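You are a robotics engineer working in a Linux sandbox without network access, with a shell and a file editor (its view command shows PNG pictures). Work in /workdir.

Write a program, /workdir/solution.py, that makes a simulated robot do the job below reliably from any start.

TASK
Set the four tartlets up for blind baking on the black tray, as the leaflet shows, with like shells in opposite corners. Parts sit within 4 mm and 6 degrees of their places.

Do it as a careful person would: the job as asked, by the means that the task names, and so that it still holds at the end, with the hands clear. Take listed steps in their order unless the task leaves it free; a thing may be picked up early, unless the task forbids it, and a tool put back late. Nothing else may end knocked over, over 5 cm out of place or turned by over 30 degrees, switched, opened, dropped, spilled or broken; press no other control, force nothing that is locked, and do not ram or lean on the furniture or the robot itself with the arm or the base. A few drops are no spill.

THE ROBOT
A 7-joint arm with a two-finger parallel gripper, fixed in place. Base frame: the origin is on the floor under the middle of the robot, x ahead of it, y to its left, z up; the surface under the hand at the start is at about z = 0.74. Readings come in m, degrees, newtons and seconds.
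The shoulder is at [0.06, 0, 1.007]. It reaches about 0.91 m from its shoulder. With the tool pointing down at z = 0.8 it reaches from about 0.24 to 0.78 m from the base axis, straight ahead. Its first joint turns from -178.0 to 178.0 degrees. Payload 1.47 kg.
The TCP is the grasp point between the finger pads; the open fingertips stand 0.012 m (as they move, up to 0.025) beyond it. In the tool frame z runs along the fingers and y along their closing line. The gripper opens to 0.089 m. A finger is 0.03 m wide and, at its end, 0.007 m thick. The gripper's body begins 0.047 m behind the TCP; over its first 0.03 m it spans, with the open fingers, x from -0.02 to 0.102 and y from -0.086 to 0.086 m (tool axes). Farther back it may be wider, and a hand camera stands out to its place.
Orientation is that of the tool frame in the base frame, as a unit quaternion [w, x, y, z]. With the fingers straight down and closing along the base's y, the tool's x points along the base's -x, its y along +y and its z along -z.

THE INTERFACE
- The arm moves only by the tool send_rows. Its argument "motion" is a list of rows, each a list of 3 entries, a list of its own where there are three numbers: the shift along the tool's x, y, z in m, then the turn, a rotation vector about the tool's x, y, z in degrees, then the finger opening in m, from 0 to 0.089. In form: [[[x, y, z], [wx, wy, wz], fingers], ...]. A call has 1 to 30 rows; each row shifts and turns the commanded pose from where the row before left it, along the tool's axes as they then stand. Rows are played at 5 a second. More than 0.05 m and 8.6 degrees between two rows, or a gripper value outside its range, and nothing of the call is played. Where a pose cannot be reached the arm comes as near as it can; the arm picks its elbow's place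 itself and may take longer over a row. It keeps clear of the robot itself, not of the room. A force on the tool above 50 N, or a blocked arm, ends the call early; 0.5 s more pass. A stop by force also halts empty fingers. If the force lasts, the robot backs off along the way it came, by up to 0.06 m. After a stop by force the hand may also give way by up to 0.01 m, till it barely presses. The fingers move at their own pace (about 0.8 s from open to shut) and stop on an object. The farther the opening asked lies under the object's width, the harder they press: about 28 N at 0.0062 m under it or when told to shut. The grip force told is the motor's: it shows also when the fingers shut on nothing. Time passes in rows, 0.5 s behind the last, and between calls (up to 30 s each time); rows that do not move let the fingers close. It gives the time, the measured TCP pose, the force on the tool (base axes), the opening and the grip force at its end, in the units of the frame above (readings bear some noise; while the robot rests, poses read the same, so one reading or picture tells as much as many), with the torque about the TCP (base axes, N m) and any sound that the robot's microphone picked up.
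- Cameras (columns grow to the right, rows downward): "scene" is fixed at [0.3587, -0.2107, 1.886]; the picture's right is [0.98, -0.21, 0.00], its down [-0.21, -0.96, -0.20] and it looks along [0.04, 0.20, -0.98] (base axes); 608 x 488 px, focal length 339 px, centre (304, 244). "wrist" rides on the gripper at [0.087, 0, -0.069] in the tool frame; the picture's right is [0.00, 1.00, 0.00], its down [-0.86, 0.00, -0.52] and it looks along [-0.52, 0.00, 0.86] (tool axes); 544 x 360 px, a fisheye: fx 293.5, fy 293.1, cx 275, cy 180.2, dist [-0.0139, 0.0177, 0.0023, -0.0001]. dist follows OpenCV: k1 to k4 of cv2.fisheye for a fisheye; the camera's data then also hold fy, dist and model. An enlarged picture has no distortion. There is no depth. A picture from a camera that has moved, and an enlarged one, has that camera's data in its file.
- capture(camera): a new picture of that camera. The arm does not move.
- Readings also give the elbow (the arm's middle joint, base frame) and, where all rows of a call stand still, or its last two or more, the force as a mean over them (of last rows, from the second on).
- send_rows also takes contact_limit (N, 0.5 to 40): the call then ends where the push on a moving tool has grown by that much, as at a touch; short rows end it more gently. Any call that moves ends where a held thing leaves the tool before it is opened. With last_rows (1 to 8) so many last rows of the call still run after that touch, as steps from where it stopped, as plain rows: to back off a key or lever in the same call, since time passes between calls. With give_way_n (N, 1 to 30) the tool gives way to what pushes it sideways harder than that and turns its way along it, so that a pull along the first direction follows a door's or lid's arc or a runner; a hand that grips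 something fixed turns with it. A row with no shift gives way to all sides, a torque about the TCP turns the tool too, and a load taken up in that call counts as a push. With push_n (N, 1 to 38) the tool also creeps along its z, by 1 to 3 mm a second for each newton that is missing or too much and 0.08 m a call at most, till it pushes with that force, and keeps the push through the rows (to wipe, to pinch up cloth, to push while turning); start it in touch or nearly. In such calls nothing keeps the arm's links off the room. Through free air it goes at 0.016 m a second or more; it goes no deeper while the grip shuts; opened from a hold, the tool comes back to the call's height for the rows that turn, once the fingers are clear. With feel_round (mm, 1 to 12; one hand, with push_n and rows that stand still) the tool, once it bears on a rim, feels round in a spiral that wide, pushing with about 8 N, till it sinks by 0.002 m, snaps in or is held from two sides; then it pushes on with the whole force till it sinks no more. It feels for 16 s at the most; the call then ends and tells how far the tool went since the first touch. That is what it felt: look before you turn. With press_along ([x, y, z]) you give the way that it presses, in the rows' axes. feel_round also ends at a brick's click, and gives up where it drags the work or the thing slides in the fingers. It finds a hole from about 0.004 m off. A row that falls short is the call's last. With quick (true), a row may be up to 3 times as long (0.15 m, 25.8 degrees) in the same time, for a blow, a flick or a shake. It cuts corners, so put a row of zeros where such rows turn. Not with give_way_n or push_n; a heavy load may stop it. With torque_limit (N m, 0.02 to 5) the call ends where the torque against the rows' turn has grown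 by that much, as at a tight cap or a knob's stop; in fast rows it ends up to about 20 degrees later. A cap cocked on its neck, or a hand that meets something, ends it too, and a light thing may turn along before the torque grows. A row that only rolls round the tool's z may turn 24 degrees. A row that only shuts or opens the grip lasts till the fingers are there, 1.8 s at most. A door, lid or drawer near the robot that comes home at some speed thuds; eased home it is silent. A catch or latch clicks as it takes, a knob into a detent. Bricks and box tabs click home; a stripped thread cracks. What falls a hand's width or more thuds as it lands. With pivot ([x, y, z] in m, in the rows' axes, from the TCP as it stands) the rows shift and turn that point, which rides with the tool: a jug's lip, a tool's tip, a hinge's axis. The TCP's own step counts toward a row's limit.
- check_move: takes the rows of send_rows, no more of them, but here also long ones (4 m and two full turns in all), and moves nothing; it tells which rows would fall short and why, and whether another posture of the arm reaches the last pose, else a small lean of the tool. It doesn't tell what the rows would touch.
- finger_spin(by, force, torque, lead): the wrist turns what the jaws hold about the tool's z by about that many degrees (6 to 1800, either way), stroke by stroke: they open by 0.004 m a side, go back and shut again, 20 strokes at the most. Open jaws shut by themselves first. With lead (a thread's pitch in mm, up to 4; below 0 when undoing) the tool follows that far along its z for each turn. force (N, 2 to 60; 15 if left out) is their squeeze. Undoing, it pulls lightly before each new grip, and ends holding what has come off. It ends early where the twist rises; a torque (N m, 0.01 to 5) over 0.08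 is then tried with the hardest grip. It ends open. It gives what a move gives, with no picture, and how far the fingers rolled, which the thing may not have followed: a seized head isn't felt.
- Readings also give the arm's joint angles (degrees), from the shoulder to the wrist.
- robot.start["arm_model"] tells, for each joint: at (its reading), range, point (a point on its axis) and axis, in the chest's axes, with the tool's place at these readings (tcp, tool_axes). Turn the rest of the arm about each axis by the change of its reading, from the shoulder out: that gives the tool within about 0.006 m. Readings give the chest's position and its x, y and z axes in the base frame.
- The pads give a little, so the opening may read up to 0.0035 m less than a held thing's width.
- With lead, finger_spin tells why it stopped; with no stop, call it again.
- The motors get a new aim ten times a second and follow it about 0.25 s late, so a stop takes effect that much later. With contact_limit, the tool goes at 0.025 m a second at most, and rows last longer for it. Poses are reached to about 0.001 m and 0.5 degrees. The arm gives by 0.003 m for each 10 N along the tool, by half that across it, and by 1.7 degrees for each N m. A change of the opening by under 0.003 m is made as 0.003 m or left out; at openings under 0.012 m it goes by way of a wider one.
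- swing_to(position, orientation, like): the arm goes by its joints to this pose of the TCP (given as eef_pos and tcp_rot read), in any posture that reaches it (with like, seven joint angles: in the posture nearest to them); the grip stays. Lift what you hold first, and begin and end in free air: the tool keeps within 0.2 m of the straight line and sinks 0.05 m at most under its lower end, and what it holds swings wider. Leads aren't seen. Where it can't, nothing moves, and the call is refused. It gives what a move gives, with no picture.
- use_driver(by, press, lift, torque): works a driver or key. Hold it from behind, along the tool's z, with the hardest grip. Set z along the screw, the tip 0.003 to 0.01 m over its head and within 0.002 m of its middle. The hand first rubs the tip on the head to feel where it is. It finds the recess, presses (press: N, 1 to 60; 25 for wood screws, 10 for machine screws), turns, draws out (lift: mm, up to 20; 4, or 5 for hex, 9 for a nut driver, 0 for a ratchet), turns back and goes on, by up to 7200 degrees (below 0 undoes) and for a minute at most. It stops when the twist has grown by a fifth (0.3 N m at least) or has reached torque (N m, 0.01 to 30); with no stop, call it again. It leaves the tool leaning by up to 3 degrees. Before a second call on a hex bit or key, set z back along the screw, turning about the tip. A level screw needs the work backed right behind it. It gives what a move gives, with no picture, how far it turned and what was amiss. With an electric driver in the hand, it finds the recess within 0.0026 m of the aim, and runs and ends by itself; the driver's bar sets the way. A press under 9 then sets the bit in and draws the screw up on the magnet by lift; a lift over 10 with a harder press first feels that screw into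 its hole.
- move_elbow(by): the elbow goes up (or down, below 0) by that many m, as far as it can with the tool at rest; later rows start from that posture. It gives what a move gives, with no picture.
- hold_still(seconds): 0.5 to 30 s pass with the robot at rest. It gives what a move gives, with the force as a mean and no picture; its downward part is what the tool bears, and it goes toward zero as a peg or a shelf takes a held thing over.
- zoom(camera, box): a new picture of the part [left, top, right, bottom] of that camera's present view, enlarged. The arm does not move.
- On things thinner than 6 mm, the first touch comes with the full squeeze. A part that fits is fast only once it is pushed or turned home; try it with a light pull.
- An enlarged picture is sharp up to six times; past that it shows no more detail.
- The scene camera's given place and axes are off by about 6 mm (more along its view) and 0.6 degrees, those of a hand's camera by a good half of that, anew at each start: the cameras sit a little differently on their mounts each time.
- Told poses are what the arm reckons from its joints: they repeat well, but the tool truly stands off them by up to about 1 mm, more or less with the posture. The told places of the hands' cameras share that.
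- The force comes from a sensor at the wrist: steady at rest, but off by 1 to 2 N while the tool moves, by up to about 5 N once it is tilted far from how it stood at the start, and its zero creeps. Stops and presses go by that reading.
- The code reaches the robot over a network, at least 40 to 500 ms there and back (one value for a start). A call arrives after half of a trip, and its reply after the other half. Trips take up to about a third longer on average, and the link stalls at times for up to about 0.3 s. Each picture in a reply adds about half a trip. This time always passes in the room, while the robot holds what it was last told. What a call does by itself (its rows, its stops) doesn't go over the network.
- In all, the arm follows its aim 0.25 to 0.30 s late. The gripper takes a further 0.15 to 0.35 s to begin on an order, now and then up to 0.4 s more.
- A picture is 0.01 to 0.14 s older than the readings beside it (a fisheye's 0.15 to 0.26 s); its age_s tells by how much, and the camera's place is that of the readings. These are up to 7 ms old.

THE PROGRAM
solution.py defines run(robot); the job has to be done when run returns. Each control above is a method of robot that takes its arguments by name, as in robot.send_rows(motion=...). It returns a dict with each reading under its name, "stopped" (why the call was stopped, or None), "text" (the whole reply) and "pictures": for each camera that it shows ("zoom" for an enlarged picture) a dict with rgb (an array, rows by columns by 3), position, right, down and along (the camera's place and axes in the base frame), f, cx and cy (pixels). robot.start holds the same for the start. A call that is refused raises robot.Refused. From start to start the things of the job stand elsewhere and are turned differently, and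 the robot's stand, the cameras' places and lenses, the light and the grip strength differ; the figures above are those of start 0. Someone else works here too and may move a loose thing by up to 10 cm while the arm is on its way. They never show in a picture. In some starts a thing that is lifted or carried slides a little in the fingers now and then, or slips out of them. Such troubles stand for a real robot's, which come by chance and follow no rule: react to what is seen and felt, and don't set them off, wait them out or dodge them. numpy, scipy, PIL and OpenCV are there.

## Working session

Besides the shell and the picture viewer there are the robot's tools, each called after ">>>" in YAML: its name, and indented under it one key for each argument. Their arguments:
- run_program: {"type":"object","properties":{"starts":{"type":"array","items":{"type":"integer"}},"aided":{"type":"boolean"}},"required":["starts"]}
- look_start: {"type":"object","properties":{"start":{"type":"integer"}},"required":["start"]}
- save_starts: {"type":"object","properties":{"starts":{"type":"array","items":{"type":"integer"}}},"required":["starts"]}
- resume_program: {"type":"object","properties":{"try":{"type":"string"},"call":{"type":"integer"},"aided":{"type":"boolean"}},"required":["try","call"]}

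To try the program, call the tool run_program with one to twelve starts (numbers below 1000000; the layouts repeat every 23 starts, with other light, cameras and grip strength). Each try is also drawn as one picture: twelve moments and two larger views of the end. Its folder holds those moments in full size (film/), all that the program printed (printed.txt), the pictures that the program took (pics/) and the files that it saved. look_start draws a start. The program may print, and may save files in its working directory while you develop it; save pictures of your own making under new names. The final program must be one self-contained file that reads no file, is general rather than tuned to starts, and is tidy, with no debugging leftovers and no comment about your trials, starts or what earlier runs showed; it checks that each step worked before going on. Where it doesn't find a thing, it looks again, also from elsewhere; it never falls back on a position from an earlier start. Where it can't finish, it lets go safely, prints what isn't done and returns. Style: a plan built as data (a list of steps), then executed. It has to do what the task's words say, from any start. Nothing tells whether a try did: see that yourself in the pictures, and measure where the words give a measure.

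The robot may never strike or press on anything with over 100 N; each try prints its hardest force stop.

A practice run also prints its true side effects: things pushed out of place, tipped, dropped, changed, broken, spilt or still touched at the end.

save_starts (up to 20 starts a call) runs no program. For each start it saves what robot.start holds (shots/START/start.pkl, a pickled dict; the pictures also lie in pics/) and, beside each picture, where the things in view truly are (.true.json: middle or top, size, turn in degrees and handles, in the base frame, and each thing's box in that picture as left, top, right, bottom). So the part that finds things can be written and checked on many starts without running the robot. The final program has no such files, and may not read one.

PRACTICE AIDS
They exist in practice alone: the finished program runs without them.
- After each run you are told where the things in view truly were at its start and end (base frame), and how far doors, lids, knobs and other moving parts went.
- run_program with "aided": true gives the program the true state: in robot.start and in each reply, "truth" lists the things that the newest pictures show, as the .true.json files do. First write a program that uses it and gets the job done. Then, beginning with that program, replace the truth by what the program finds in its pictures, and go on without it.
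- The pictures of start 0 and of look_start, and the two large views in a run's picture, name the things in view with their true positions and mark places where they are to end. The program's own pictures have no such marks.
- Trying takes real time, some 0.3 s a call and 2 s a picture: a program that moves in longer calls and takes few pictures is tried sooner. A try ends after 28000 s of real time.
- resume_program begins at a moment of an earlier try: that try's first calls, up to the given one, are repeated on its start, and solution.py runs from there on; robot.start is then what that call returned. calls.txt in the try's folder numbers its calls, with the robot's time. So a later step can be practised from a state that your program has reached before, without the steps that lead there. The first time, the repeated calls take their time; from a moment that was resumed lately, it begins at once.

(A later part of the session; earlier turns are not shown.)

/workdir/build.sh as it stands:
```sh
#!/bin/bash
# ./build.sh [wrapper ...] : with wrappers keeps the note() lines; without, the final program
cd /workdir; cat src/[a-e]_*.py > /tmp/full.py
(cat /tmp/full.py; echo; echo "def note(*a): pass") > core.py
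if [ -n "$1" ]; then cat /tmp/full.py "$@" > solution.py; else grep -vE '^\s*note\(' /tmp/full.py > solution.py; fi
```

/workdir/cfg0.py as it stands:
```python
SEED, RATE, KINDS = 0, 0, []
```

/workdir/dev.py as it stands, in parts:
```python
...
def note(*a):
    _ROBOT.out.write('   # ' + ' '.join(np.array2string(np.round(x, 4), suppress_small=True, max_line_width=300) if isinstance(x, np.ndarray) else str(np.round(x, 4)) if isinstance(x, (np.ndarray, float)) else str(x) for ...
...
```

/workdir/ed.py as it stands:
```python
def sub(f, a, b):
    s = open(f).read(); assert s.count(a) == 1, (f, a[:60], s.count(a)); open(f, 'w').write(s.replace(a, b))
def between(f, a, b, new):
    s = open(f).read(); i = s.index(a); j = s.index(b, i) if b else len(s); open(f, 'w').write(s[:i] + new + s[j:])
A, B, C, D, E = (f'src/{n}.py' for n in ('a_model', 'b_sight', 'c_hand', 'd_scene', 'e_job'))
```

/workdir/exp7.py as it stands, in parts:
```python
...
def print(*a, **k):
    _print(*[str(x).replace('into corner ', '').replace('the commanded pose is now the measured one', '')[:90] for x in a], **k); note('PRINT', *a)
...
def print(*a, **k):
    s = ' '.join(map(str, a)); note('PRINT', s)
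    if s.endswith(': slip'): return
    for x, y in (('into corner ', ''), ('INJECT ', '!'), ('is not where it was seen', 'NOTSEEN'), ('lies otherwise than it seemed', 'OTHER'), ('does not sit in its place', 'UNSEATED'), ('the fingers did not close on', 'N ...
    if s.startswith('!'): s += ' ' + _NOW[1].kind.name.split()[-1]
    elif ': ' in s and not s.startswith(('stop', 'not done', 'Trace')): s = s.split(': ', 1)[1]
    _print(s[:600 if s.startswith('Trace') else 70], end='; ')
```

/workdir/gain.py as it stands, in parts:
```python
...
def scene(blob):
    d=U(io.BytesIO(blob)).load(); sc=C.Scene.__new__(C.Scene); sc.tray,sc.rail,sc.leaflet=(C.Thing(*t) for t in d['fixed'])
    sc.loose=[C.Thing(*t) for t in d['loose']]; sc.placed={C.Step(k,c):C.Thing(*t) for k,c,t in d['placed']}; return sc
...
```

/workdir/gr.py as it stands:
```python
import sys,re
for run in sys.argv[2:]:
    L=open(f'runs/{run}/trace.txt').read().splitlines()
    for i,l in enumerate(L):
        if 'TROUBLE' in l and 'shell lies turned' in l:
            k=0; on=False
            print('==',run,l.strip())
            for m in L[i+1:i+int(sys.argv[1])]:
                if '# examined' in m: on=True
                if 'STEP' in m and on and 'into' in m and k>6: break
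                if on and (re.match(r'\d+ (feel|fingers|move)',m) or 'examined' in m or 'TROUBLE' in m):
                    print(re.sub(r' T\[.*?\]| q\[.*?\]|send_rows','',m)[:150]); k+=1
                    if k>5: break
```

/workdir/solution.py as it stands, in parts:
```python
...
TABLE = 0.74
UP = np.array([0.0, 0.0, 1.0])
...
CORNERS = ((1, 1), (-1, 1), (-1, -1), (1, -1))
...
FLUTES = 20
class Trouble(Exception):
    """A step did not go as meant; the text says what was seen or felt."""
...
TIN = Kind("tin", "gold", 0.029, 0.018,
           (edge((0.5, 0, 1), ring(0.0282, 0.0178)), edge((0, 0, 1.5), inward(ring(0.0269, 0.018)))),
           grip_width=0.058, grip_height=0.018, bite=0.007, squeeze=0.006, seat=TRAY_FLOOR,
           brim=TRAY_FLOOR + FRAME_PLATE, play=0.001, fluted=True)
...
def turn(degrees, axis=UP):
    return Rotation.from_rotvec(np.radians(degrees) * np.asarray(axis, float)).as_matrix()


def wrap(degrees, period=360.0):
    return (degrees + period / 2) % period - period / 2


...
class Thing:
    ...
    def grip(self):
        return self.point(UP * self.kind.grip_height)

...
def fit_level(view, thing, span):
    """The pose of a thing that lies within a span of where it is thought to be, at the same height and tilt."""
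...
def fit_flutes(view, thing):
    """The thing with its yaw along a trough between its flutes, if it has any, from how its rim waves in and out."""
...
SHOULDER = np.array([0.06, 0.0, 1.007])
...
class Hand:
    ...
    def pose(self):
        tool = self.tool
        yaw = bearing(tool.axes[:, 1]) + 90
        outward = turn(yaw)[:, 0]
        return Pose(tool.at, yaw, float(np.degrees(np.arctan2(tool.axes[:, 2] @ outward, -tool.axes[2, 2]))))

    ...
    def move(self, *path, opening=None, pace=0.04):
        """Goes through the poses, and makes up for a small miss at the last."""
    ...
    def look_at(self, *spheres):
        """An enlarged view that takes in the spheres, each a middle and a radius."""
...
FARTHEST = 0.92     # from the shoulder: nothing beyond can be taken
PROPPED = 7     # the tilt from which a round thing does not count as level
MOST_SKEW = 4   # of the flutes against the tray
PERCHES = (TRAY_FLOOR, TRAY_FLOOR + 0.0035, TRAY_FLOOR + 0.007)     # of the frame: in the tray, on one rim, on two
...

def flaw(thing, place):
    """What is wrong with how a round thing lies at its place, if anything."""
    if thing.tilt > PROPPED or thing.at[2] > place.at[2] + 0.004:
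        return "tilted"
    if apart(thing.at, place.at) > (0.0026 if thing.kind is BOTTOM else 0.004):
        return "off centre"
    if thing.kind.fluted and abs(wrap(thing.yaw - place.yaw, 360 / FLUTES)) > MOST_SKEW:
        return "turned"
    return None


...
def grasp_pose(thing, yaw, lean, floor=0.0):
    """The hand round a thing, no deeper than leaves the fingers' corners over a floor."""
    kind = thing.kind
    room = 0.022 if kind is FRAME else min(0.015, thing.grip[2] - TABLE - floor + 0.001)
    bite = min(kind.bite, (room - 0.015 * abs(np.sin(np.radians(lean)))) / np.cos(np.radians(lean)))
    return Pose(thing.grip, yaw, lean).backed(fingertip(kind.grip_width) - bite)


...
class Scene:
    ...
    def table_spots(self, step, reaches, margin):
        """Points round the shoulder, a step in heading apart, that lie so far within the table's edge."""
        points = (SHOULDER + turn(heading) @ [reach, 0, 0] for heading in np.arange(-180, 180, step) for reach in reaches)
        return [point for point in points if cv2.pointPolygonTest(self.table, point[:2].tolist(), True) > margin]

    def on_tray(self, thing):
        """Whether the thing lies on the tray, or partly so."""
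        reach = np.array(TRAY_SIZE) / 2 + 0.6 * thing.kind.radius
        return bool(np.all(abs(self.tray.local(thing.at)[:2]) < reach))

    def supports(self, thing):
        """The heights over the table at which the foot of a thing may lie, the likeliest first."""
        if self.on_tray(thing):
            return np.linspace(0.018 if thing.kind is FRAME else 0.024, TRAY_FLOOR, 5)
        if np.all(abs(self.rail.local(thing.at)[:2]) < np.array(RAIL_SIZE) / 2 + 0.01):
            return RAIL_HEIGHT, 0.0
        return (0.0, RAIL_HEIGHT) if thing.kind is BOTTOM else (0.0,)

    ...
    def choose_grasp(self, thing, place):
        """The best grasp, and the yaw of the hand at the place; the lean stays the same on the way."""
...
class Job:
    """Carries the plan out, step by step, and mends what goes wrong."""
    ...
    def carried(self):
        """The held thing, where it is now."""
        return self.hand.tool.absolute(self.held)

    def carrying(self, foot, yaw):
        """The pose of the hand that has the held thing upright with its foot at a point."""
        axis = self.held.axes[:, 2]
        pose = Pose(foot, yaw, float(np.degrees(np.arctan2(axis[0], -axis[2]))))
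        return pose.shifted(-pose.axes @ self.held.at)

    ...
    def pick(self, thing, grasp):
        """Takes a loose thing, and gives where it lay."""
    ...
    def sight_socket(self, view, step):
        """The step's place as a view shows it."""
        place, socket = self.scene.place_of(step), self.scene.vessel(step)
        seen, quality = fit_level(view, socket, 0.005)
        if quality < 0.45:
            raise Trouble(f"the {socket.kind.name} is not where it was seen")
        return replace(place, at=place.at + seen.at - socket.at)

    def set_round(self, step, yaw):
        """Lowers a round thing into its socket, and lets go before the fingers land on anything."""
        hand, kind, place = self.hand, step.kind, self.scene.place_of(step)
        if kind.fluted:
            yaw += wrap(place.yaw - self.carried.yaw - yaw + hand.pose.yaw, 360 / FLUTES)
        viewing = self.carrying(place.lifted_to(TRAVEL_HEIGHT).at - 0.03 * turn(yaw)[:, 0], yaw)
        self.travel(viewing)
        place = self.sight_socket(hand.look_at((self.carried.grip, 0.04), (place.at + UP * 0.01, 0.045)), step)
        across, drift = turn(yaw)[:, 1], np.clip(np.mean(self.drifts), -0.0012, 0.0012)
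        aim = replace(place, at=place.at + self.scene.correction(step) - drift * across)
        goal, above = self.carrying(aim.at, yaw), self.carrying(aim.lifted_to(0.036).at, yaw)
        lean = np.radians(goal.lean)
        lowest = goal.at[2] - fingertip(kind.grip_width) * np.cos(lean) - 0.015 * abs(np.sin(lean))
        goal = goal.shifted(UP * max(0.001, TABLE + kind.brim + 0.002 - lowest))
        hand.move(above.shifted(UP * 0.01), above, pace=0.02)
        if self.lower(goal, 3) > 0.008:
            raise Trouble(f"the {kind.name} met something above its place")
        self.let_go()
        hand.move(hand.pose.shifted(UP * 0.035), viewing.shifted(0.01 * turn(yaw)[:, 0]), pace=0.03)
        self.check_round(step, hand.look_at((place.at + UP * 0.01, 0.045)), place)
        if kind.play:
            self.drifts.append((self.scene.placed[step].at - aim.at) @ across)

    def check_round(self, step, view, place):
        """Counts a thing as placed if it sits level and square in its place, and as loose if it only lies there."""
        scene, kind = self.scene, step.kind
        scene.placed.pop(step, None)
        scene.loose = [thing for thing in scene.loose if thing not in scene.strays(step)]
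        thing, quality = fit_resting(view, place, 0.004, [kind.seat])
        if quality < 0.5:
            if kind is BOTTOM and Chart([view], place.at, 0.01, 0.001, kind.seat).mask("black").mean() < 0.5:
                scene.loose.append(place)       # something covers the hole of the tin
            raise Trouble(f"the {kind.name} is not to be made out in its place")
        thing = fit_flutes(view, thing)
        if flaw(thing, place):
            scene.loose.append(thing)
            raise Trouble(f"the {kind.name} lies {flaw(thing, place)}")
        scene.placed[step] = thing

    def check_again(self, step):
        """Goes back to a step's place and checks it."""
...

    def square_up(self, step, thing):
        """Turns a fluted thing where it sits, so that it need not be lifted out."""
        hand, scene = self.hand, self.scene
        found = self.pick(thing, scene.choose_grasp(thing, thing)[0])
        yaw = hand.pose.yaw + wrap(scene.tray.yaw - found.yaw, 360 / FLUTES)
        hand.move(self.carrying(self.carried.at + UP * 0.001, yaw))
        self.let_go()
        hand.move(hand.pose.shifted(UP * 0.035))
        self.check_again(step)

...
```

```bash
cd /workdir && cp -r src tmp/src_v9 && cat > /tmp/e.py <<'E'
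from ed import *
sub(D, "MOST_SKEW = 4   # of the flutes against the tray", "MOST_SKEW = 5.5     # of the flutes against the tray")
sub(D, "PROPPED = 7     # the", "PROPPED = 7         # the")
sub(D, "thing.grip[2] - TABLE - floor + 0.001)", "thing.grip[2] - TABLE - floor)")
sub(D, """        points = (SHOULDER + turn(heading) @ [reach, 0, 0] for heading in np.arange(-180, 180, step) for reach in reaches)
""", """        headings = np.arange(-180, 180, step)
        points = (SHOULDER + turn(heading) @ [reach, 0, 0] for heading, reach in product(headings, reaches))
""")
sub(D, """        if self.on_tray(thing):
            return np.linspace(""", """        if self.on_tray(thing):
            if np.isclose(thing.at[2], TABLE + thing.kind.seat):
                return (thing.kind.seat,)
            return np.linspace(""")
sub(D, """    if thing.kind.fluted and abs(wrap(thing.yaw - place.yaw, 360 / FLUTES)) > MOST_SKEW:""", """    if thing.kind.fluted and abs(skew(thing, place)) > MOST_SKEW:""")
sub(D, """def flaw(thing, place):""", """def skew(thing, other):
    \"\"\"How far the flutes of a thing are turned against the other's.\"\"\"
    return wrap(thing.yaw - other.yaw, 360 / FLUTES)


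def flaw(thing, place):""")
sub(E, """        yaw = hand.pose.yaw + wrap(scene.tray.yaw - found.yaw, 360 / FLUTES)
        hand.move(self.carrying(self.carried.at + UP * 0.001, yaw))""", """        hand.move(self.carrying(self.carried.at + UP * 0.001, hand.pose.yaw - skew(found, scene.tray)))""")
sub(E, """        place = self.sight_socket(hand.look_at((self.carried.grip, 0.04), (place.at + UP * 0.01, 0.045)), step)
""", """        view = hand.look_at((self.carried.grip, 0.04), (place.at + UP * 0.01, 0.045))
        place = self.sight_socket(view, step)
        yaw -= self.turned_in_fingers(view)
""")
sub(E, """    def set_round(self, step, yaw):""", """    def turned_in_fingers(self, view):
        \"\"\"How far a fluted thing has turned since it was gripped, if it clearly has.\"\"\"
        if not self.held.kind.fluted:
            return 0.0
        thing, quality = fit_level(view, self.carried, 0.003)
        turned = skew(fit_flutes(view, thing), self.carried)
        note("in fingers", turned, quality)
        return turned if quality > 0.5 and abs(turned) > 2.5 else 0.0

    def set_round(self, step, yaw):""")
E
PYTHONPATH=. python3 /tmp/e.py && cat > exp11.py <<'E'

# force turned shells (and one tin) after the look in the fingers, on the first attempt
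_TURNED = set(); _sr = Job.set_round; _tf = Job.turned_in_fingers; _STEP = [None]
def _sr2(self, step, yaw):
    _STEP[0] = step
    if step.kind.fluted and step.corner == CORNERS[0]: self.held.axes = self.held.axes @ turn(6)
    return _sr(self, step, yaw)
Job.set_round = _sr2
def _tf2(self, view):
    step, t = _STEP[0], _tf(self, view)
    if step.kind.fluted and step not in _TURNED and step.corner in CORNERS[1:] and (step.kind is not TIN or step.corner == CORNERS[2]):
        _TURNED.add(step); return t + 7.5
    return t
Job.turned_in_fingers = _tf2
E
./build.sh dev.py exp11.py && python3 -c "import ast;ast.parse(open('solution.py').read())"
```

```text
(no output)
```

>>> run_program:
  starts: [34,18,57]

```text
start 34: the program ran to its end; ended at 701 s after 318 calls; force stops 0; side effects: none; picture: runs/045_start34/film.png
truly, at the start (base frame, m): baking tray middle [0.388, 0.477, 0.749], turned -53.0 degrees; tin frame middle [0.218, 0.662, 0.76], turned -48.0 degrees; fluted tin middle [0.062, 0.588, 0.749], turned 98.0 degrees; fluted tin middle [0.145, 0.477, 0.749], turned -82.0 degrees; fluted tin middle [-0.007, 0.662, 0.749], turned -135.0 degrees; fluted tin middle [0.231, 0.387, 0.749], turned 168.0 degrees; loose bottom middle [0.397, 0.214, 0.755], turned -47.0 degrees; loose bottom middle [0.449, 0.158, 0.755], turned -47.0 degrees; loose bottom middle [0.501, 0.103, 0.755], turned -47.0 degrees; loose bottom middle [0.552, 0.047, 0.755], turned -47.0 degrees; plain tartlet shell middle [0.617, 0.27, 0.749], turned -127.0 degrees; cocoa tartlet shell middle [0.462, 0.282, 0.749], turned -90.0 degrees; cocoa tartlet shell middle [0.691, 0.098, 0.749], turned 16.0 degrees; plain tartlet shell middle [0.585, 0.166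, 0.749], turned -9.0 degrees; pie weight middle [0.628, 0.395, 0.757], turned 68.0 degrees; pie weight middle [0.642, 0.017, 0.757], turned -133.0 degrees
truly, at the end (base frame, m): baking tray middle [0.388, 0.477, 0.749], turned -53.0 degrees; tin frame middle [0.389, 0.478, 0.764], turned -53.0 degrees; fluted tin middle [0.454, 0.459, 0.753], turned 36.0 degrees; fluted tin middle [0.388, 0.411, 0.753], turned -107.0 degrees; fluted tin middle [0.39, 0.543, 0.753], turned -179.0 degrees; fluted tin middle [0.325, 0.494, 0.753], turned 145.0 degrees; loose bottom middle [0.325, 0.494, 0.747], turned 27.0 degrees; loose bottom middle [0.453, 0.46, 0.747], turned 14.0 degrees; loose bottom middle [0.389, 0.543, 0.747], turned 51.0 degrees; plain tartlet shell middle [0.389, 0.544, 0.756], turned -89.0 degrees; cocoa tartlet shell middle [0.325, 0.494, 0.756], turned -88.0 degrees; cocoa tartlet shell middle [0.454, 0.46, 0.756], turned 30.0 degrees; plain tartlet shell middle [0.388, 0.41, 0.756], turned 19.0 degrees; pie weight middle [0.387, 0.411, 0.768], turned 85.0 degrees; pie weight middle [0.324, 0.495, 0.768], turned -73.0 degrees; pie weight middle [0.39, 0.544, 0.768], turned 103.0 degrees
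tin into corner (-1, -1): the tin lies turned
plain shell into corner (-1, 1): the plain shell lies turned
plain shell into corner (1, -1): the plain shell lies turned
the four tartlets are set up

start 18: the program ran to its end; ended at 665 s after 345 calls; force stops 0; side effects: none; picture: runs/045_start18/film.png
truly, at the start (base frame, m): baking tray middle [0.579, 0.016, 0.749], turned -93.0 degrees; tin frame middle [0.547, 0.301, 0.76], turned 79.0 degrees; fluted tin middle [0.39, 0.236, 0.749], turned -8.0 degrees; fluted tin middle [0.409, 0.037, 0.749], turned 90.0 degrees; fluted tin middle [0.499, 0.522, 0.749], turned 153.0 degrees; fluted tin middle [0.387, 0.126, 0.749], turned -117.0 degrees; loose bottom middle [0.368, -0.112, 0.755], turned -85.0 degrees; loose bottom middle [0.374, -0.188, 0.755], turned -85.0 degrees; loose bottom middle [0.38, -0.264, 0.755], turned -85.0 degrees; loose bottom middle [0.386, -0.339, 0.755], turned -85.0 degrees; plain tartlet shell middle [0.517, -0.158, 0.749], turned 139.0 degrees; cocoa tartlet shell middle [0.506, -0.247, 0.749], turned -134.0 degrees; cocoa tartlet shell middle [0.575, -0.44, 0.749], turned -20.0 degrees; plain tartlet shell middle [0.611, -0.158, 0.749], turned -22.0 degrees; pie weight middle [0.445, -0.043, 0.757], turned -87.0 degrees; pie weight middle [0.759, -0.395, 0.757], turned -73.0 degrees
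truly, at the end (base frame, m): baking tray middle [0.579, 0.016, 0.749], turned -93.0 degrees; tin frame middle [0.579, 0.016, 0.764], turned 88.0 degrees; fluted tin middle [0.618, -0.037, 0.753], turned -38.0 degrees; fluted tin middle [0.536, -0.036, 0.753], turned 89.0 degrees; fluted tin middle [0.623, 0.067, 0.753], turned 106.0 degrees; fluted tin middle [0.54, 0.07, 0.753], turned -147.0 degrees; plain tartlet shell middle [0.537, -0.036, 0.756], turned 157.0 degrees; cocoa tartlet shell middle [0.54, 0.069, 0.756], turned -112.0 degrees; cocoa tartlet shell middle [0.619, -0.037, 0.756], turned 14.0 degrees; plain tartlet shell middle [0.623, 0.066, 0.756], turned -2.0 degrees; pie weight middle [0.541, 0.069, 0.768], turned -70.0 degrees; pie weight middle [0.624, 0.066, 0.768], turned -38.0 degrees; pie weight middle [0.537, -0.035, 0.768], turned -35.0 degrees; pie weight middle [0.618, -0.037, 0.768], turned 109.0 degrees; wooden rest middle [0.377, -0.227, 0.747], turned -85.0 degrees; leaflet middle [0.8, 0.096, 0.873], turned -90.0 degrees
tin into corner (-1, -1): the tin lies turned
plain shell into corner (-1, 1): the plain shell lies turned
cocoa shell into corner (-1, -1): the cocoa shell lies turned
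cocoa shell into corner (-1, -1): the fingers did not close on the cocoa shell
plain shell into corner (1, -1): the plain shell lies turned
plain shell into corner (1, -1): the hand was stopped in row 4: the held thing left the tool; the commanded pose is now the measured one
the four tartlets are set up

start 57: the program ran to its end; ended at 754 s after 383 calls; force stops 0; side effects: none; picture: runs/045_start57/film.png
truly, at the start (base frame, m): baking tray middle [0.388, 0.477, 0.749], turned -53.0 degrees; tin frame middle [0.218, 0.662, 0.76], turned -48.0 degrees; fluted tin middle [0.062, 0.588, 0.749], turned 98.0 degrees; fluted tin middle [0.145, 0.477, 0.749], turned -82.0 degrees; fluted tin middle [-0.007, 0.662, 0.749], turned -135.0 degrees; fluted tin middle [0.231, 0.387, 0.749], turned 168.0 degrees; loose bottom middle [0.397, 0.214, 0.755], turned -47.0 degrees; loose bottom middle [0.449, 0.158, 0.755], turned -47.0 degrees; loose bottom middle [0.501, 0.103, 0.755], turned -47.0 degrees; loose bottom middle [0.552, 0.047, 0.755], turned -47.0 degrees; plain tartlet shell middle [0.617, 0.27, 0.749], turned -127.0 degrees; cocoa tartlet shell middle [0.462, 0.282, 0.749], turned -90.0 degrees; cocoa tartlet shell middle [0.691, 0.098, 0.749], turned 16.0 degrees; plain tartlet shell middle [0.585, 0.166, 0.749], turned -9.0 degrees; pie weight middle [0.628, 0.395, 0.757], turned 68.0 degrees; pie weight middle [0.642, 0.017, 0.757], turned -133.0 degrees
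truly, at the end (base frame, m): baking tray middle [0.388, 0.477, 0.749], turned -53.0 degrees; tin frame middle [0.389, 0.477, 0.764], turned -52.0 degrees; fluted tin middle [0.452, 0.462, 0.753], turned 37.0 degrees; fluted tin middle [0.388, 0.411, 0.753], turned -107.0 degrees; fluted tin middle [0.39, 0.543, 0.753], turned -179.0 degrees; fluted tin middle [0.324, 0.492, 0.753], turned 145.0 degrees; loose bottom middle [0.388, 0.411, 0.747], turned 33.0 degrees; loose bottom middle [0.453, 0.461, 0.747], turned 15.0 degrees; loose bottom middle [0.39, 0.543, 0.747], turned 35.0 degrees; plain tartlet shell middle [0.617, 0.27, 0.749], turned -127.0 degrees; cocoa tartlet shell middle [0.325, 0.493, 0.757], turned -88.0 degrees; cocoa tartlet shell middle [0.452, 0.462, 0.757], turned 27.0 degrees; plain tartlet shell middle [0.387, 0.412, 0.757], turned 14.0 degrees; pie weight middle [0.628, 0.395, 0.757], turned 68.0 degrees; pie weight middle [0.642, 0.017, 0.757], turned -133.0 degrees; pie weight middle [0.749, 0.358, 0.757], turned 69.0 degrees
tin into corner (-1, -1): the tin lies turned
plain shell into corner (-1, 1): the plain shell lies turned
plain shell into corner (-1, 1): the fingers did not close on the plain shell
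plain shell into corner (-1, 1): the fingers did not close on the plain shell
plain shell into corner (-1, 1): the fingers did not close on the plain shell
cocoa shell into corner (-1, -1): the cocoa shell lies turned
cocoa shell into corner (-1, -1): the fingers did not close on the cocoa shell
cocoa shell into corner (-1, -1): the fingers did not close on the cocoa shell
cocoa shell into corner (-1, -1): the fingers did not close on the cocoa shell
cocoa shell into corner (-1, -1): the fingers did not close on the cocoa shell
cocoa shell into corner (-1, -1): the fingers did not close on the cocoa shell
cocoa shell into corner (-1, -1): the fingers did not close on the cocoa shell
cocoa shell into corner (-1, -1): the fingers did not close on the cocoa shell
cocoa shell into corner (-1, -1): the fingers did not close on the cocoa shell
cocoa shell into corner (-1, -1): the fingers did not close on the cocoa shell
cocoa shell into corner (-1, -1): the fingers did not close on the cocoa shell
cocoa shell into corner (-1, -1): the fingers did not close on the cocoa shell
stopping: cocoa shell into corner (-1, -1) failed 12 times
not done: cocoa shell into corner (-1, -1); plain shell into corner (1, -1); pie weight into corner (1, 1); pie weight into corner (-1, 1); pie weight into corner (-1, -1); pie weight into corner (1, -1)
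```

```bash
cd /workdir && python3 gr.py 60 045_start34 045_start18 045_start57 | cut -c1-130 | grep -E "==|fingers|examined" | head -50; grep -h "in fingers" runs/045*/trace.txt | awk '{printf "%.1f(%.2f) ", $4, $5}'
```

```text
== 045_start34 # TROUBLE the plain shell lies turned
   # examined [0.3879 0.4095 0.7476] 0.0 0.8833
200 fingers  1  t433.3 p[0.388, 0.4105, 0.7853] F[-0.7, 0.5, 0.7] o0.0512 g6.8  
202 fingers  1  t436.4 p[0.388, 0.4103, 0.7861] F[-0.4, 0.7, 0.6] o0.0584 g0.1  
== 045_start34 # TROUBLE the plain shell lies turned
   # examined [0.3889 0.5437 0.7476] 0.0 0.8333
240 fingers  1  t517.6 p[0.3885, 0.5432, 0.7848] F[-0.6, 0.3, 0.7] o0.0512 g6.0  
242 fingers  1  t520.6 p[0.3882, 0.5436, 0.7864] F[-0.9, 0.3, 0.6] o0.0584 g0.0  
== 045_start18 # TROUBLE the plain shell lies turned
   # examined [ 0.5366 -0.0326  0.7476] 0.0 0.8875
205 fingers  1  t392.5 p[0.5361, -0.0322, 0.786] F[-0.2, 0.0, 0.7] o0.0512 g8.3  
== 045_start18 # TROUBLE the cocoa shell lies turned
   # examined [ 0.6182 -0.0362  0.7476] 0.0 0.7833
232 fingers  1  t443.3 p[0.6189, -0.0355, 0.7886] F[-0.8, 0.4, 3.5] o0.0468 g1.5  
   # TROUBLE the fingers did not close on the cocoa shell
== 045_start18 # TROUBLE the plain shell lies turned
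   # examined [0.6222 0.0682 0.7476] 0.0 0.8583
271 fingers  1  t511.6 p[0.6225, 0.0691, 0.7882] F[-0.4, 0.9, 2.8] o0.0487 g2.2  
== 045_start57 # TROUBLE the plain shell lies turned
   # examined [0.3868 0.4103 0.7476] 0.0 0.8792
200 fingers  1  t400.3 p[0.3877, 0.4106, 0.7875] F[0.4, -0.3, 3.7] o0.0483 g1.7  
   # TROUBLE the fingers did not close on the plain shell
== 045_start57 # TROUBLE the cocoa shell lies turned
   # examined [0.4522 0.4606 0.7476] 0.0 0.7708
253 fingers  1  t501.2 p[0.4523, 0.4614, 0.7876] F[-0.3, 0.1, 4.1] o0.0481 g0.4  
   # TROUBLE the fingers did not close on the cocoa shell
-5.4(0.82) -0.2(0.91) 0.2(0.89) -0.1(0.83) -5.3(0.69) 5.7(0.77) 0.7(0.82) -0.2(0.80) -6.1(0.87) 0.1(0.93) 1.1(0.82) -0.2(0.89) -5.8(0.65) -0.2(0.77) 0.4(0.71) 0.7(0.77) -6.1(0.86) -0.3(0.90) 1.3(0.79) -0.1(0.87) -5.8(0.72) 0.0(0.79) 0.2(0.71) 
```

```bash
cd /workdir && cat > /tmp/e.py <<'E'
from ed import *
sub(D, "MOST_SKEW = 5.5     # of the flutes against the tray", "MOST_SKEW = 5       # of the flutes against the tray")
sub(D, "    if thing.kind.fluted and abs(skew(thing, place)) > MOST_SKEW:", "    if thing.kind is TIN and abs(skew(thing, place)) > MOST_SKEW:")
sub(E, """            raise Trouble(f"the {kind.name} lies {flaw(thing, place)}")
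""", """            raise Trouble(f"the {kind.name} lies {flaw(thing, place)}")
        if kind.fluted and abs(skew(thing, place)) > MOST_SKEW:
            print(f"{step}: it stays turned by {skew(thing, place):.0f} degrees, as it cannot be gripped in its tin")
""")
sub(E, '''    def square_up(self, step, thing):
        """Turns a fluted thing where it sits, so that it need not be lifted out."""
        hand, scene = self.hand, self.scene
        found = self.pick(thing, scene.choose_grasp(thing, thing)[0])''', '''    def square_up(self, step, tin):
        """Turns a tin where it sits, so that it need not be lifted out."""
        hand, scene = self.hand, self.scene
        found = self.pick(tin, scene.choose_grasp(tin, tin)[0])''')
E
PYTHONPATH=. python3 /tmp/e.py && ./build.sh && python3 -c "import ast;ast.parse(open('solution.py').read())" && awk 'length>120' solution.py; grep -c 'note(' solution.py; python3 -m pyflakes solution.py 2>&1 | head; ./build.sh dev.py cfg0.py
```

```text
0
python3.13: No module named pyflakes
```

>>> run_program:
  starts: [156,158,150,151,152,153,154,155]

```text
start 156: the program ran to its end; ended at 582 s after 268 calls; force stops 0; side effects: none; picture: runs/046_start156/film.png
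truly, at the start (base frame, m): baking tray middle [0.579, 0.016, 0.749], turned -93.0 degrees; tin frame middle [0.547, 0.301, 0.76], turned 79.0 degrees; fluted tin middle [0.39, 0.236, 0.749], turned -8.0 degrees; fluted tin middle [0.409, 0.037, 0.749], turned 90.0 degrees; fluted tin middle [0.499, 0.522, 0.749], turned 153.0 degrees; fluted tin middle [0.387, 0.126, 0.749], turned -117.0 degrees; loose bottom middle [0.368, -0.112, 0.755], turned -85.0 degrees; loose bottom middle [0.374, -0.188, 0.755], turned -85.0 degrees; loose bottom middle [0.38, -0.264, 0.755], turned -85.0 degrees; loose bottom middle [0.386, -0.339, 0.755], turned -85.0 degrees; plain tartlet shell middle [0.517, -0.158, 0.749], turned 139.0 degrees; cocoa tartlet shell middle [0.506, -0.247, 0.749], turned -134.0 degrees; cocoa tartlet shell middle [0.575, -0.44, 0.749], turned -20.0 degrees; plain tartlet shell middle [0.611, -0.158, 0.749], turned -22.0 degrees; pie weight middle [0.445, -0.043, 0.757], turned -87.0 degrees; pie weight middle [0.759, -0.395, 0.757], turned -73.0 degrees
truly, at the end (base frame, m): baking tray middle [0.579, 0.016, 0.749], turned -93.0 degrees; tin frame middle [0.579, 0.017, 0.764], turned 87.0 degrees; fluted tin middle [0.618, -0.038, 0.753], turned -38.0 degrees; fluted tin middle [0.535, -0.034, 0.753], turned 86.0 degrees; fluted tin middle [0.622, 0.066, 0.753], turned 105.0 degrees; fluted tin middle [0.54, 0.07, 0.753], turned -147.0 degrees; loose bottom middle [0.617, -0.037, 0.747], turned -19.0 degrees; loose bottom middle [0.622, 0.067, 0.747], turned -13.0 degrees; plain tartlet shell middle [0.536, -0.035, 0.756], turned 160.0 degrees; cocoa tartlet shell middle [0.54, 0.07, 0.756], turned -110.0 degrees; cocoa tartlet shell middle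 [0.618, -0.039, 0.756], turned 15.0 degrees; plain tartlet shell middle [0.622, 0.066, 0.756], turned -3.0 degrees; pie weight middle [0.541, 0.07, 0.768], turned -71.0 degrees; pie weight middle [0.622, 0.066, 0.768], turned -38.0 degrees; pie weight middle [0.536, -0.034, 0.768], turned -36.0 degrees; pie weight middle [0.617, -0.037, 0.768], turned 108.0 degrees
the four tartlets are set up

start 158: the program ran to its end; ended at 601 s after 284 calls; force stops 0; side effects: none; picture: runs/046_start158/film.png
truly, at the start (base frame, m): baking tray middle [0.456, -0.356, 0.749], turned 86.0 degrees; tin frame middle [0.713, -0.22, 0.76], turned -35.0 degrees; fluted tin middle [0.522, -0.039, 0.749], turned -145.0 degrees; fluted tin middle [0.477, -0.116, 0.749], turned -131.0 degrees; fluted tin middle [0.764, -0.012, 0.749], turned 130.0 degrees; fluted tin middle [0.374, -0.154, 0.749], turned -139.0 degrees; loose bottom middle [0.172, -0.36, 0.755], turned -132.0 degrees; loose bottom middle [0.121, -0.416, 0.755], turned -132.0 degrees; loose bottom middle [0.069, -0.472, 0.755], turned -132.0 degrees; loose bottom middle [0.018, -0.528, 0.755], turned -132.0 degrees; plain tartlet shell middle [0.216, -0.447, 0.749], turned 107.0 degrees; cocoa tartlet shell middle [0.282, -0.577, 0.749], turned 63.0 degrees; cocoa tartlet shell middle [0.023, -0.704, 0.749], turned 56.0 degrees; plain tartlet shell middle [0.245, -0.256, 0.749], turned -167.0 degrees; pie weight middle [0.304, -0.49, 0.757], turned -16.0 degrees; pie weight middle [0.14, -0.623, 0.757], turned -54.0 degrees
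truly, at the end (base frame, m): baking tray middle [0.456, -0.356, 0.749], turned 86.0 degrees; tin frame middle [0.456, -0.357, 0.764], turned -94.0 degrees; fluted tin middle [0.493, -0.411, 0.753], turned 176.0 degrees; fluted tin middle [0.412, -0.405, 0.753], turned 158.0 degrees; fluted tin middle [0.5, -0.307, 0.753], turned 122.0 degrees; fluted tin middle [0.419, -0.301, 0.753], turned -131.0 degrees; loose bottom middle [0.419, -0.301, 0.747], turned -60.0 degrees; loose bottom middle [0.493, -0.411, 0.747], turned -55.0 degrees; loose bottom middle [0.501, -0.307, 0.747], turned -64.0 degrees; plain tartlet shell middle [0.501, -0.307, 0.756], turned 176.0 degrees; cocoa tartlet shell middle [0.418, -0.301, 0.756], turned 83.0 degrees; cocoa tartlet shell middle [0.493, -0.412, 0.756], turned 103.0 degrees; plain tartlet shell middle [0.412, -0.406, 0.756], turned 176.0 degrees; pie weight middle [0.419, -0.3, 0.768], turned 4.0 degrees; pie weight middle [0.412, -0.407, 0.768], turned -20.0 degrees; pie weight middle [0.501, -0.307, 0.768], turned -111.0 degrees
tin into corner (1, 1): the tin is out of sight
pie weight into corner (1, 1): the hand was stopped in row 6: the held thing left the tool; the commanded pose is now the measured one
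the four tartlets are set up

start 150: the program ran to its end; ended at 642 s after 270 calls; force stops 0; side effects: none; picture: runs/046_start150/film.png
truly, at the start (base frame, m): baking tray middle [0.397, 0.459, 0.749], turned -38.0 degrees; tin frame middle [0.21, 0.669, 0.76], turned -40.0 degrees; fluted tin middle [0.063, 0.579, 0.749], turned -65.0 degrees; fluted tin middle [0.153, 0.463, 0.749], turned 74.0 degrees; fluted tin middle [0.053, 0.772, 0.749], turned 85.0 degrees; fluted tin middle [0.23, 0.392, 0.749], turned 3.0 degrees; loose bottom middle [0.4, 0.207, 0.755], turned -38.0 degrees; loose bottom middle [0.46, 0.16, 0.755], turned -38.0 degrees; loose bottom middle [0.519, 0.113, 0.755], turned -38.0 degrees; loose bottom middle [0.579, 0.065, 0.755], turned -38.0 degrees; plain tartlet shell middle [0.545, 0.344, 0.749], turned 159.0 degrees; cocoa tartlet shell middle [0.359, 0.285, 0.749], turned -51.0 degrees; cocoa tartlet shell middle [0.668, 0.248, 0.749], turned 138.0 degrees; plain tartlet shell middle [0.526, 0.232, 0.749], turned -132.0 degrees; pie weight middle [0.72, 0.379, 0.757], turned -93.0 degrees; pie weight middle [0.689, 0.135, 0.757], turned 83.0 degrees
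truly, at the end (base frame, m): baking tray middle [0.397, 0.459, 0.749], turned -38.0 degrees; tin frame middle [0.396, 0.459, 0.764], turned -39.0 degrees; fluted tin middle [0.463, 0.458, 0.753], turned -110.0 degrees; fluted tin middle [0.411, 0.394, 0.753], turned 51.0 degrees; fluted tin middle [0.381, 0.523, 0.753], turned 51.0 degrees; fluted tin middle [0.329, 0.458, 0.753], turned -20.0 degrees; loose bottom middle [0.462, 0.459, 0.747], turned 38.0 degrees; loose bottom middle [0.381, 0.523, 0.747], turned 43.0 degrees; plain tartlet shell middle [0.381, 0.523, 0.756], turned 178.0 degrees; cocoa tartlet shell middle [0.33, 0.459, 0.756], turned -39.0 degrees; cocoa tartlet shell middle [0.464, 0.458, 0.756], turned 160.0 degrees; plain tartlet shell middle [0.411, 0.394, 0.756], turned -111.0 degrees; pie weight middle [0.382, 0.524, 0.768], turned -38.0 degrees; pie weight middle [0.412, 0.394, 0.768], turned 120.0 degrees; pie weight middle [0.328, 0.459, 0.768], turned -127.0 degrees; pie weight middle [0.463, 0.458, 0.768], turned -82.0 degrees
the four tartlets are set up

start 151: the program ran to its end; ended at 557 s after 260 calls; force stops 0; side effects: none; picture: runs/046_start151/film.png
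truly, at the start (base frame, m): baking tray middle [0.447, 0.512, 0.749], turned 138.0 degrees; tin frame middle [0.311, 0.81, 0.76], turned -49.0 degrees; fluted tin middle [0.118, 0.725, 0.749], turned -173.0 degrees; fluted tin middle [0.136, 0.553, 0.749], turned -26.0 degrees; fluted tin middle [0.031, 0.654, 0.749], turned -36.0 degrees; fluted tin middle [0.283, 0.604, 0.749], turned -137.0 degrees; loose bottom middle [0.421, 0.251, 0.755], turned -33.0 degrees; loose bottom middle [0.485, 0.21, 0.755], turned -33.0 degrees; loose bottom middle [0.549, 0.169, 0.755], turned -33.0 degrees; loose bottom middle [0.613, 0.128, 0.755], turned -33.0 degrees; plain tartlet shell middle [0.244, 0.502, 0.749], turned -41.0 degrees; cocoa tartlet shell middle [0.697, 0.077, 0.749], turned 114.0 degrees; cocoa tartlet shell middle [0.759, 0.17, 0.749], turned 6.0 degrees; plain tartlet shell middle [0.58, 0.292, 0.749], turned -111.0 degrees; pie weight middle [0.744, 0.283, 0.757], turned -110.0 degrees; pie weight middle [0.667, 0.261, 0.757], turned -65.0 degrees
truly, at the end (base frame, m): baking tray middle [0.447, 0.512, 0.749], turned 138.0 degrees; tin frame middle [0.447, 0.512, 0.764], turned -42.0 degrees; fluted tin middle [0.436, 0.577, 0.753], turned 156.0 degrees; fluted tin middle [0.381, 0.516, 0.753], turned -59.0 degrees; fluted tin middle [0.513, 0.507, 0.753], turned -77.0 degrees; fluted tin middle [0.458, 0.447, 0.753], turned -151.0 degrees; loose bottom middle [0.381, 0.515, 0.747], turned 39.0 degrees; loose bottom middle [0.458, 0.448, 0.747], turned 28.0 degrees; loose bottom middle [0.513, 0.506, 0.747], turned 24.0 degrees; loose bottom middle [0.436, 0.577, 0.747], turned 42.0 degrees; plain tartlet shell middle [0.459, 0.447, 0.756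], turned -59.0 degrees; cocoa tartlet shell middle [0.38, 0.516, 0.756], turned 155.0 degrees; cocoa tartlet shell middle [0.514, 0.507, 0.756], turned 46.0 degrees; plain tartlet shell middle [0.436, 0.578, 0.756], turned -79.0 degrees; pie weight middle [0.436, 0.578, 0.768], turned -76.0 degrees; pie weight middle [0.458, 0.447, 0.768], turned -41.0 degrees
the four tartlets are set up

start 152: the program ran to its end; ended at 603 s after 286 calls; force stops 0; side effects: none; picture: runs/046_start152/film.png
truly, at the start (base frame, m): baking tray middle [0.655, 0.183, 0.749], turned -3.0 degrees; tin frame middle [0.679, 0.468, 0.76], turned -98.0 degrees; fluted tin middle [0.502, 0.454, 0.749], turned 173.0 degrees; fluted tin middle [0.555, 0.666, 0.749], turned -37.0 degrees; fluted tin middle [0.481, 0.568, 0.749], turned -74.0 degrees; fluted tin middle [0.483, 0.329, 0.749], turned -72.0 degrees; loose bottom middle [0.472, -0.033, 0.755], turned -90.0 degrees; loose bottom middle [0.472, -0.109, 0.755], turned -90.0 degrees; loose bottom middle [0.472, -0.185, 0.755], turned -90.0 degrees; loose bottom middle [0.473, -0.261, 0.755], turned -90.0 degrees; plain tartlet shell middle [0.483, 0.228, 0.749], turned 13.0 degrees; cocoa tartlet shell middle [0.694, -0.39, 0.749], turned 143.0 degrees; cocoa tartlet shell middle [0.648, -0.257, 0.749], turned 24.0 degrees; plain tartlet shell middle [0.668, -0.072, 0.749], turned -7.0 degrees; pie weight middle [0.699, 0.019, 0.757], turned -140.0 degrees; pie weight middle [0.789, -0.134, 0.757], turned 87.0 degrees
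truly, at the end (base frame, m): baking tray middle [0.655, 0.183, 0.749], turned -3.0 degrees; tin frame middle [0.655, 0.184, 0.764], turned 177.0 degrees; fluted tin middle [0.605, 0.228, 0.753], turned 140.0 degrees; fluted tin middle [0.705, 0.14, 0.753], turned -74.0 degrees; fluted tin middle [0.601, 0.145, 0.753], turned -109.0 degrees; fluted tin middle [0.709, 0.221, 0.753], turned -94.0 degrees; loose bottom middle [0.71, 0.222, 0.747], turned 0.0 degrees; loose bottom middle [0.705, 0.141, 0.747], turned -5.0 degrees; plain tartlet shell middle [0.604, 0.227, 0.756], turned -2.0 degrees; cocoa tartlet shell middle [0.601, 0.145, 0.756], turned -166.0 degrees; cocoa tartlet shell middle [0.71, 0.222, 0.756], turned 69.0 degrees; plain tartlet shell middle [0.706, 0.14, 0.756], turned 15.0 degrees; pie weight middle [0.602, 0.145, 0.768], turned -126.0 degrees; pie weight middle [0.706, 0.14, 0.768], turned 111.0 degrees; pie weight middle [0.71, 0.222, 0.768], turned 29.0 degrees; pie weight middle [0.605, 0.228, 0.768], turned 22.0 degrees
loose bottom into corner (1, 1): the loose bottom lies tilted
the four tartlets are set up

start 153: the program ran to its end; ended at 660 s after 303 calls; force stops 0; side effects: none; picture: runs/046_start153/film.png
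truly, at the start (base frame, m): baking tray middle [0.55, 0.158, 0.749], turned -101.0 degrees; tin frame middle [0.566, 0.495, 0.76], turned 175.0 degrees; fluted tin middle [0.395, 0.515, 0.749], turned 85.0 degrees; fluted tin middle [0.379, 0.148, 0.749], turned 170.0 degrees; fluted tin middle [0.385, 0.422, 0.749], turned 24.0 degrees; fluted tin middle [0.379, 0.298, 0.749], turned -42.0 degrees; loose bottom middle [0.381, -0.037, 0.755], turned -93.0 degrees; loose bottom middle [0.377, -0.113, 0.755], turned -93.0 degrees; loose bottom middle [0.374, -0.189, 0.755], turned -93.0 degrees; loose bottom middle [0.37, -0.265, 0.755], turned -93.0 degrees; plain tartlet shell middle [0.664, -0.054, 0.749], turned -86.0 degrees; cocoa tartlet shell middle [0.444, -0.342, 0.749], turned -26.0 degrees; cocoa tartlet shell middle [0.542, -0.104, 0.749], turned 20.0 degrees; plain tartlet shell middle [0.498, -0.226, 0.749], turned -126.0 degrees; pie weight middle [0.589, -0.007, 0.757], turned 117.0 degrees; pie weight middle [0.477, -0.431, 0.757], turned 146.0 degrees
truly, at the end (base frame, m): baking tray middle [0.55, 0.158, 0.749], turned -101.0 degrees; tin frame middle [0.549, 0.159, 0.764], turned 79.0 degrees; fluted tin middle [0.599, 0.202, 0.753], turned 44.0 degrees; fluted tin middle [0.519, 0.219, 0.753], turned 133.0 degrees; fluted tin middle [0.58, 0.1, 0.753], turned -47.0 degrees; fluted tin middle [0.5, 0.114, 0.753], turned -65.0 degrees; loose bottom middle [0.5, 0.115, 0.747], turned -14.0 degrees; loose bottom middle [0.58, 0.1, 0.747], turned -15.0 degrees; loose bottom middle [0.6, 0.201, 0.747], turned 6.0 degrees; plain tartlet shell middle [0.601, 0.202, 0.756], turned -64.0 degrees; cocoa tartlet shell middle [0.581, 0.099, 0.756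], turned 6.0 degrees; cocoa tartlet shell middle [0.519, 0.217, 0.756], turned 26.0 degrees; plain tartlet shell middle [0.5, 0.114, 0.756], turned -84.0 degrees; pie weight middle [0.519, 0.218, 0.768], turned 142.0 degrees; pie weight middle [0.581, 0.099, 0.768], turned -157.0 degrees; pie weight middle [0.602, 0.202, 0.768], turned -58.0 degrees
loose bottom into corner (-1, 1): the loose bottom lies tilted
the four tartlets are set up

start 154: the program ran to its end; ended at 665 s after 277 calls; force stops 0; side effects: none; picture: runs/046_start154/film.png
truly, at the start (base frame, m): baking tray middle [0.39, 0.513, 0.749], turned 128.0 degrees; tin frame middle [0.224, 0.733, 0.76], turned 125.0 degrees; fluted tin middle [-0.102, 0.745, 0.749], turned 99.0 degrees; fluted tin middle [0.275, 0.391, 0.749], turned -34.0 degrees; fluted tin middle [0.01, 0.697, 0.749], turned 67.0 degrees; fluted tin middle [0.316, 0.299, 0.749], turned -94.0 degrees; loose bottom middle [0.388, 0.239, 0.755], turned -49.0 degrees; loose bottom middle [0.438, 0.182, 0.755], turned -49.0 degrees; loose bottom middle [0.489, 0.125, 0.755], turned -49.0 degrees; loose bottom middle [0.539, 0.068, 0.755], turned -49.0 degrees; plain tartlet shell middle [0.605, 0.353, 0.749], turned -58.0 degrees; cocoa tartlet shell middle [0.689, 0.143, 0.749], turned -180.0 degrees; cocoa tartlet shell middle [0.688, -0.003, 0.749], turned -70.0 degrees; plain tartlet shell middle [0.593, 0.458, 0.749], turned 121.0 degrees; pie weight middle [0.43, 0.312, 0.757], turned -56.0 degrees; pie weight middle [0.513, 0.34, 0.757], turned 114.0 degrees
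truly, at the end (base frame, m): baking tray middle [0.355, 0.553, 0.749], turned 128.0 degrees; tin frame middle [0.355, 0.554, 0.764], turned 128.0 degrees; fluted tin middle [0.354, 0.62, 0.753], turned 55.0 degrees; fluted tin middle [0.356, 0.487, 0.753], turned -34.0 degrees; fluted tin middle [0.419, 0.539, 0.753], turned 19.0 degrees; fluted tin middle [0.291, 0.568, 0.753], turned -107.0 degrees; loose bottom middle [0.291, 0.568, 0.747], turned 23.0 degrees; loose bottom middle [0.419, 0.538, 0.747], turned 27.0 degrees; plain tartlet shell middle [0.355, 0.487, 0.756], turned -34.0 degrees; cocoa tartlet shell middle [0.42, 0.538, 0.756], turned -159.0 degrees; cocoa tartlet shell middle [0.29, 0.569, 0.756], turned -34.0 degrees; plain tartlet shell middle [0.355, 0.62, 0.756], turned 129.0 degrees; pie weight middle [0.291, 0.57, 0.768], turned -29.0 degrees; pie weight middle [0.42, 0.538, 0.768], turned 132.0 degrees; pie weight middle [0.355, 0.487, 0.768], turned 163.0 degrees; pie weight middle [0.355, 0.62, 0.768], turned 73.0 degrees
the four tartlets are set up

start 155: the program ran to its end; ended at 578 s after 257 calls; force stops 0; side effects: none; picture: runs/046_start155/film.png
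truly, at the start (base frame, m): baking tray middle [0.576, 0.094, 0.749], turned -87.0 degrees; tin frame middle [0.571, 0.404, 0.76], turned 139.0 degrees; fluted tin middle [0.371, 0.427, 0.749], turned 64.0 degrees; fluted tin middle [0.395, 0.297, 0.749], turned 89.0 degrees; fluted tin middle [0.39, 0.595, 0.749], turned -137.0 degrees; fluted tin middle [0.407, 0.198, 0.749], turned -19.0 degrees; loose bottom middle [0.414, -0.095, 0.755], turned -96.0 degrees; loose bottom middle [0.406, -0.171, 0.755], turned -96.0 degrees; loose bottom middle [0.397, -0.246, 0.755], turned -96.0 degrees; loose bottom middle [0.389, -0.322, 0.755], turned -96.0 degrees; plain tartlet shell middle [0.579, -0.263, 0.749], turned -172.0 degrees; cocoa tartlet shell middle [0.425, 0.071, 0.749], turned -175.0 degrees; cocoa tartlet shell middle [0.648, -0.117, 0.749], turned -26.0 degrees; plain tartlet shell middle [0.542, -0.167, 0.749], turned -155.0 degrees; pie weight middle [0.565, -0.061, 0.757], turned 170.0 degrees; pie weight middle [0.491, -0.3, 0.757], turned -156.0 degrees
truly, at the end (base frame, m): baking tray middle [0.576, 0.094, 0.749], turned -87.0 degrees; tin frame middle [0.576, 0.094, 0.764], turned 93.0 degrees; fluted tin middle [0.62, 0.044, 0.753], turned 23.0 degrees; fluted tin middle [0.538, 0.039, 0.753], turned 58.0 degrees; fluted tin middle [0.614, 0.148, 0.753], turned -176.0 degrees; fluted tin middle [0.532, 0.144, 0.753], turned -51.0 degrees; loose bottom middle [0.613, 0.148, 0.747], turned 8.0 degrees; plain tartlet shell middle [0.614, 0.148, 0.756], turned -124.0 degrees; cocoa tartlet shell middle [0.532, 0.144, 0.756], turned -178.0 degrees; cocoa tartlet shell middle [0.621, 0.044, 0.756], turned -15.0 degrees; plain tartlet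 shell middle [0.538, 0.039, 0.756], turned -141.0 degrees; pie weight middle [0.532, 0.143, 0.768], turned -167.0 degrees; pie weight middle [0.539, 0.039, 0.768], turned -117.0 degrees; pie weight middle [0.613, 0.147, 0.768], turned 104.0 degrees; pie weight middle [0.62, 0.045, 0.768], turned -109.0 degrees; wooden rest middle [0.401, -0.21, 0.747], turned -96.0 degrees
the four tartlets are set up
```

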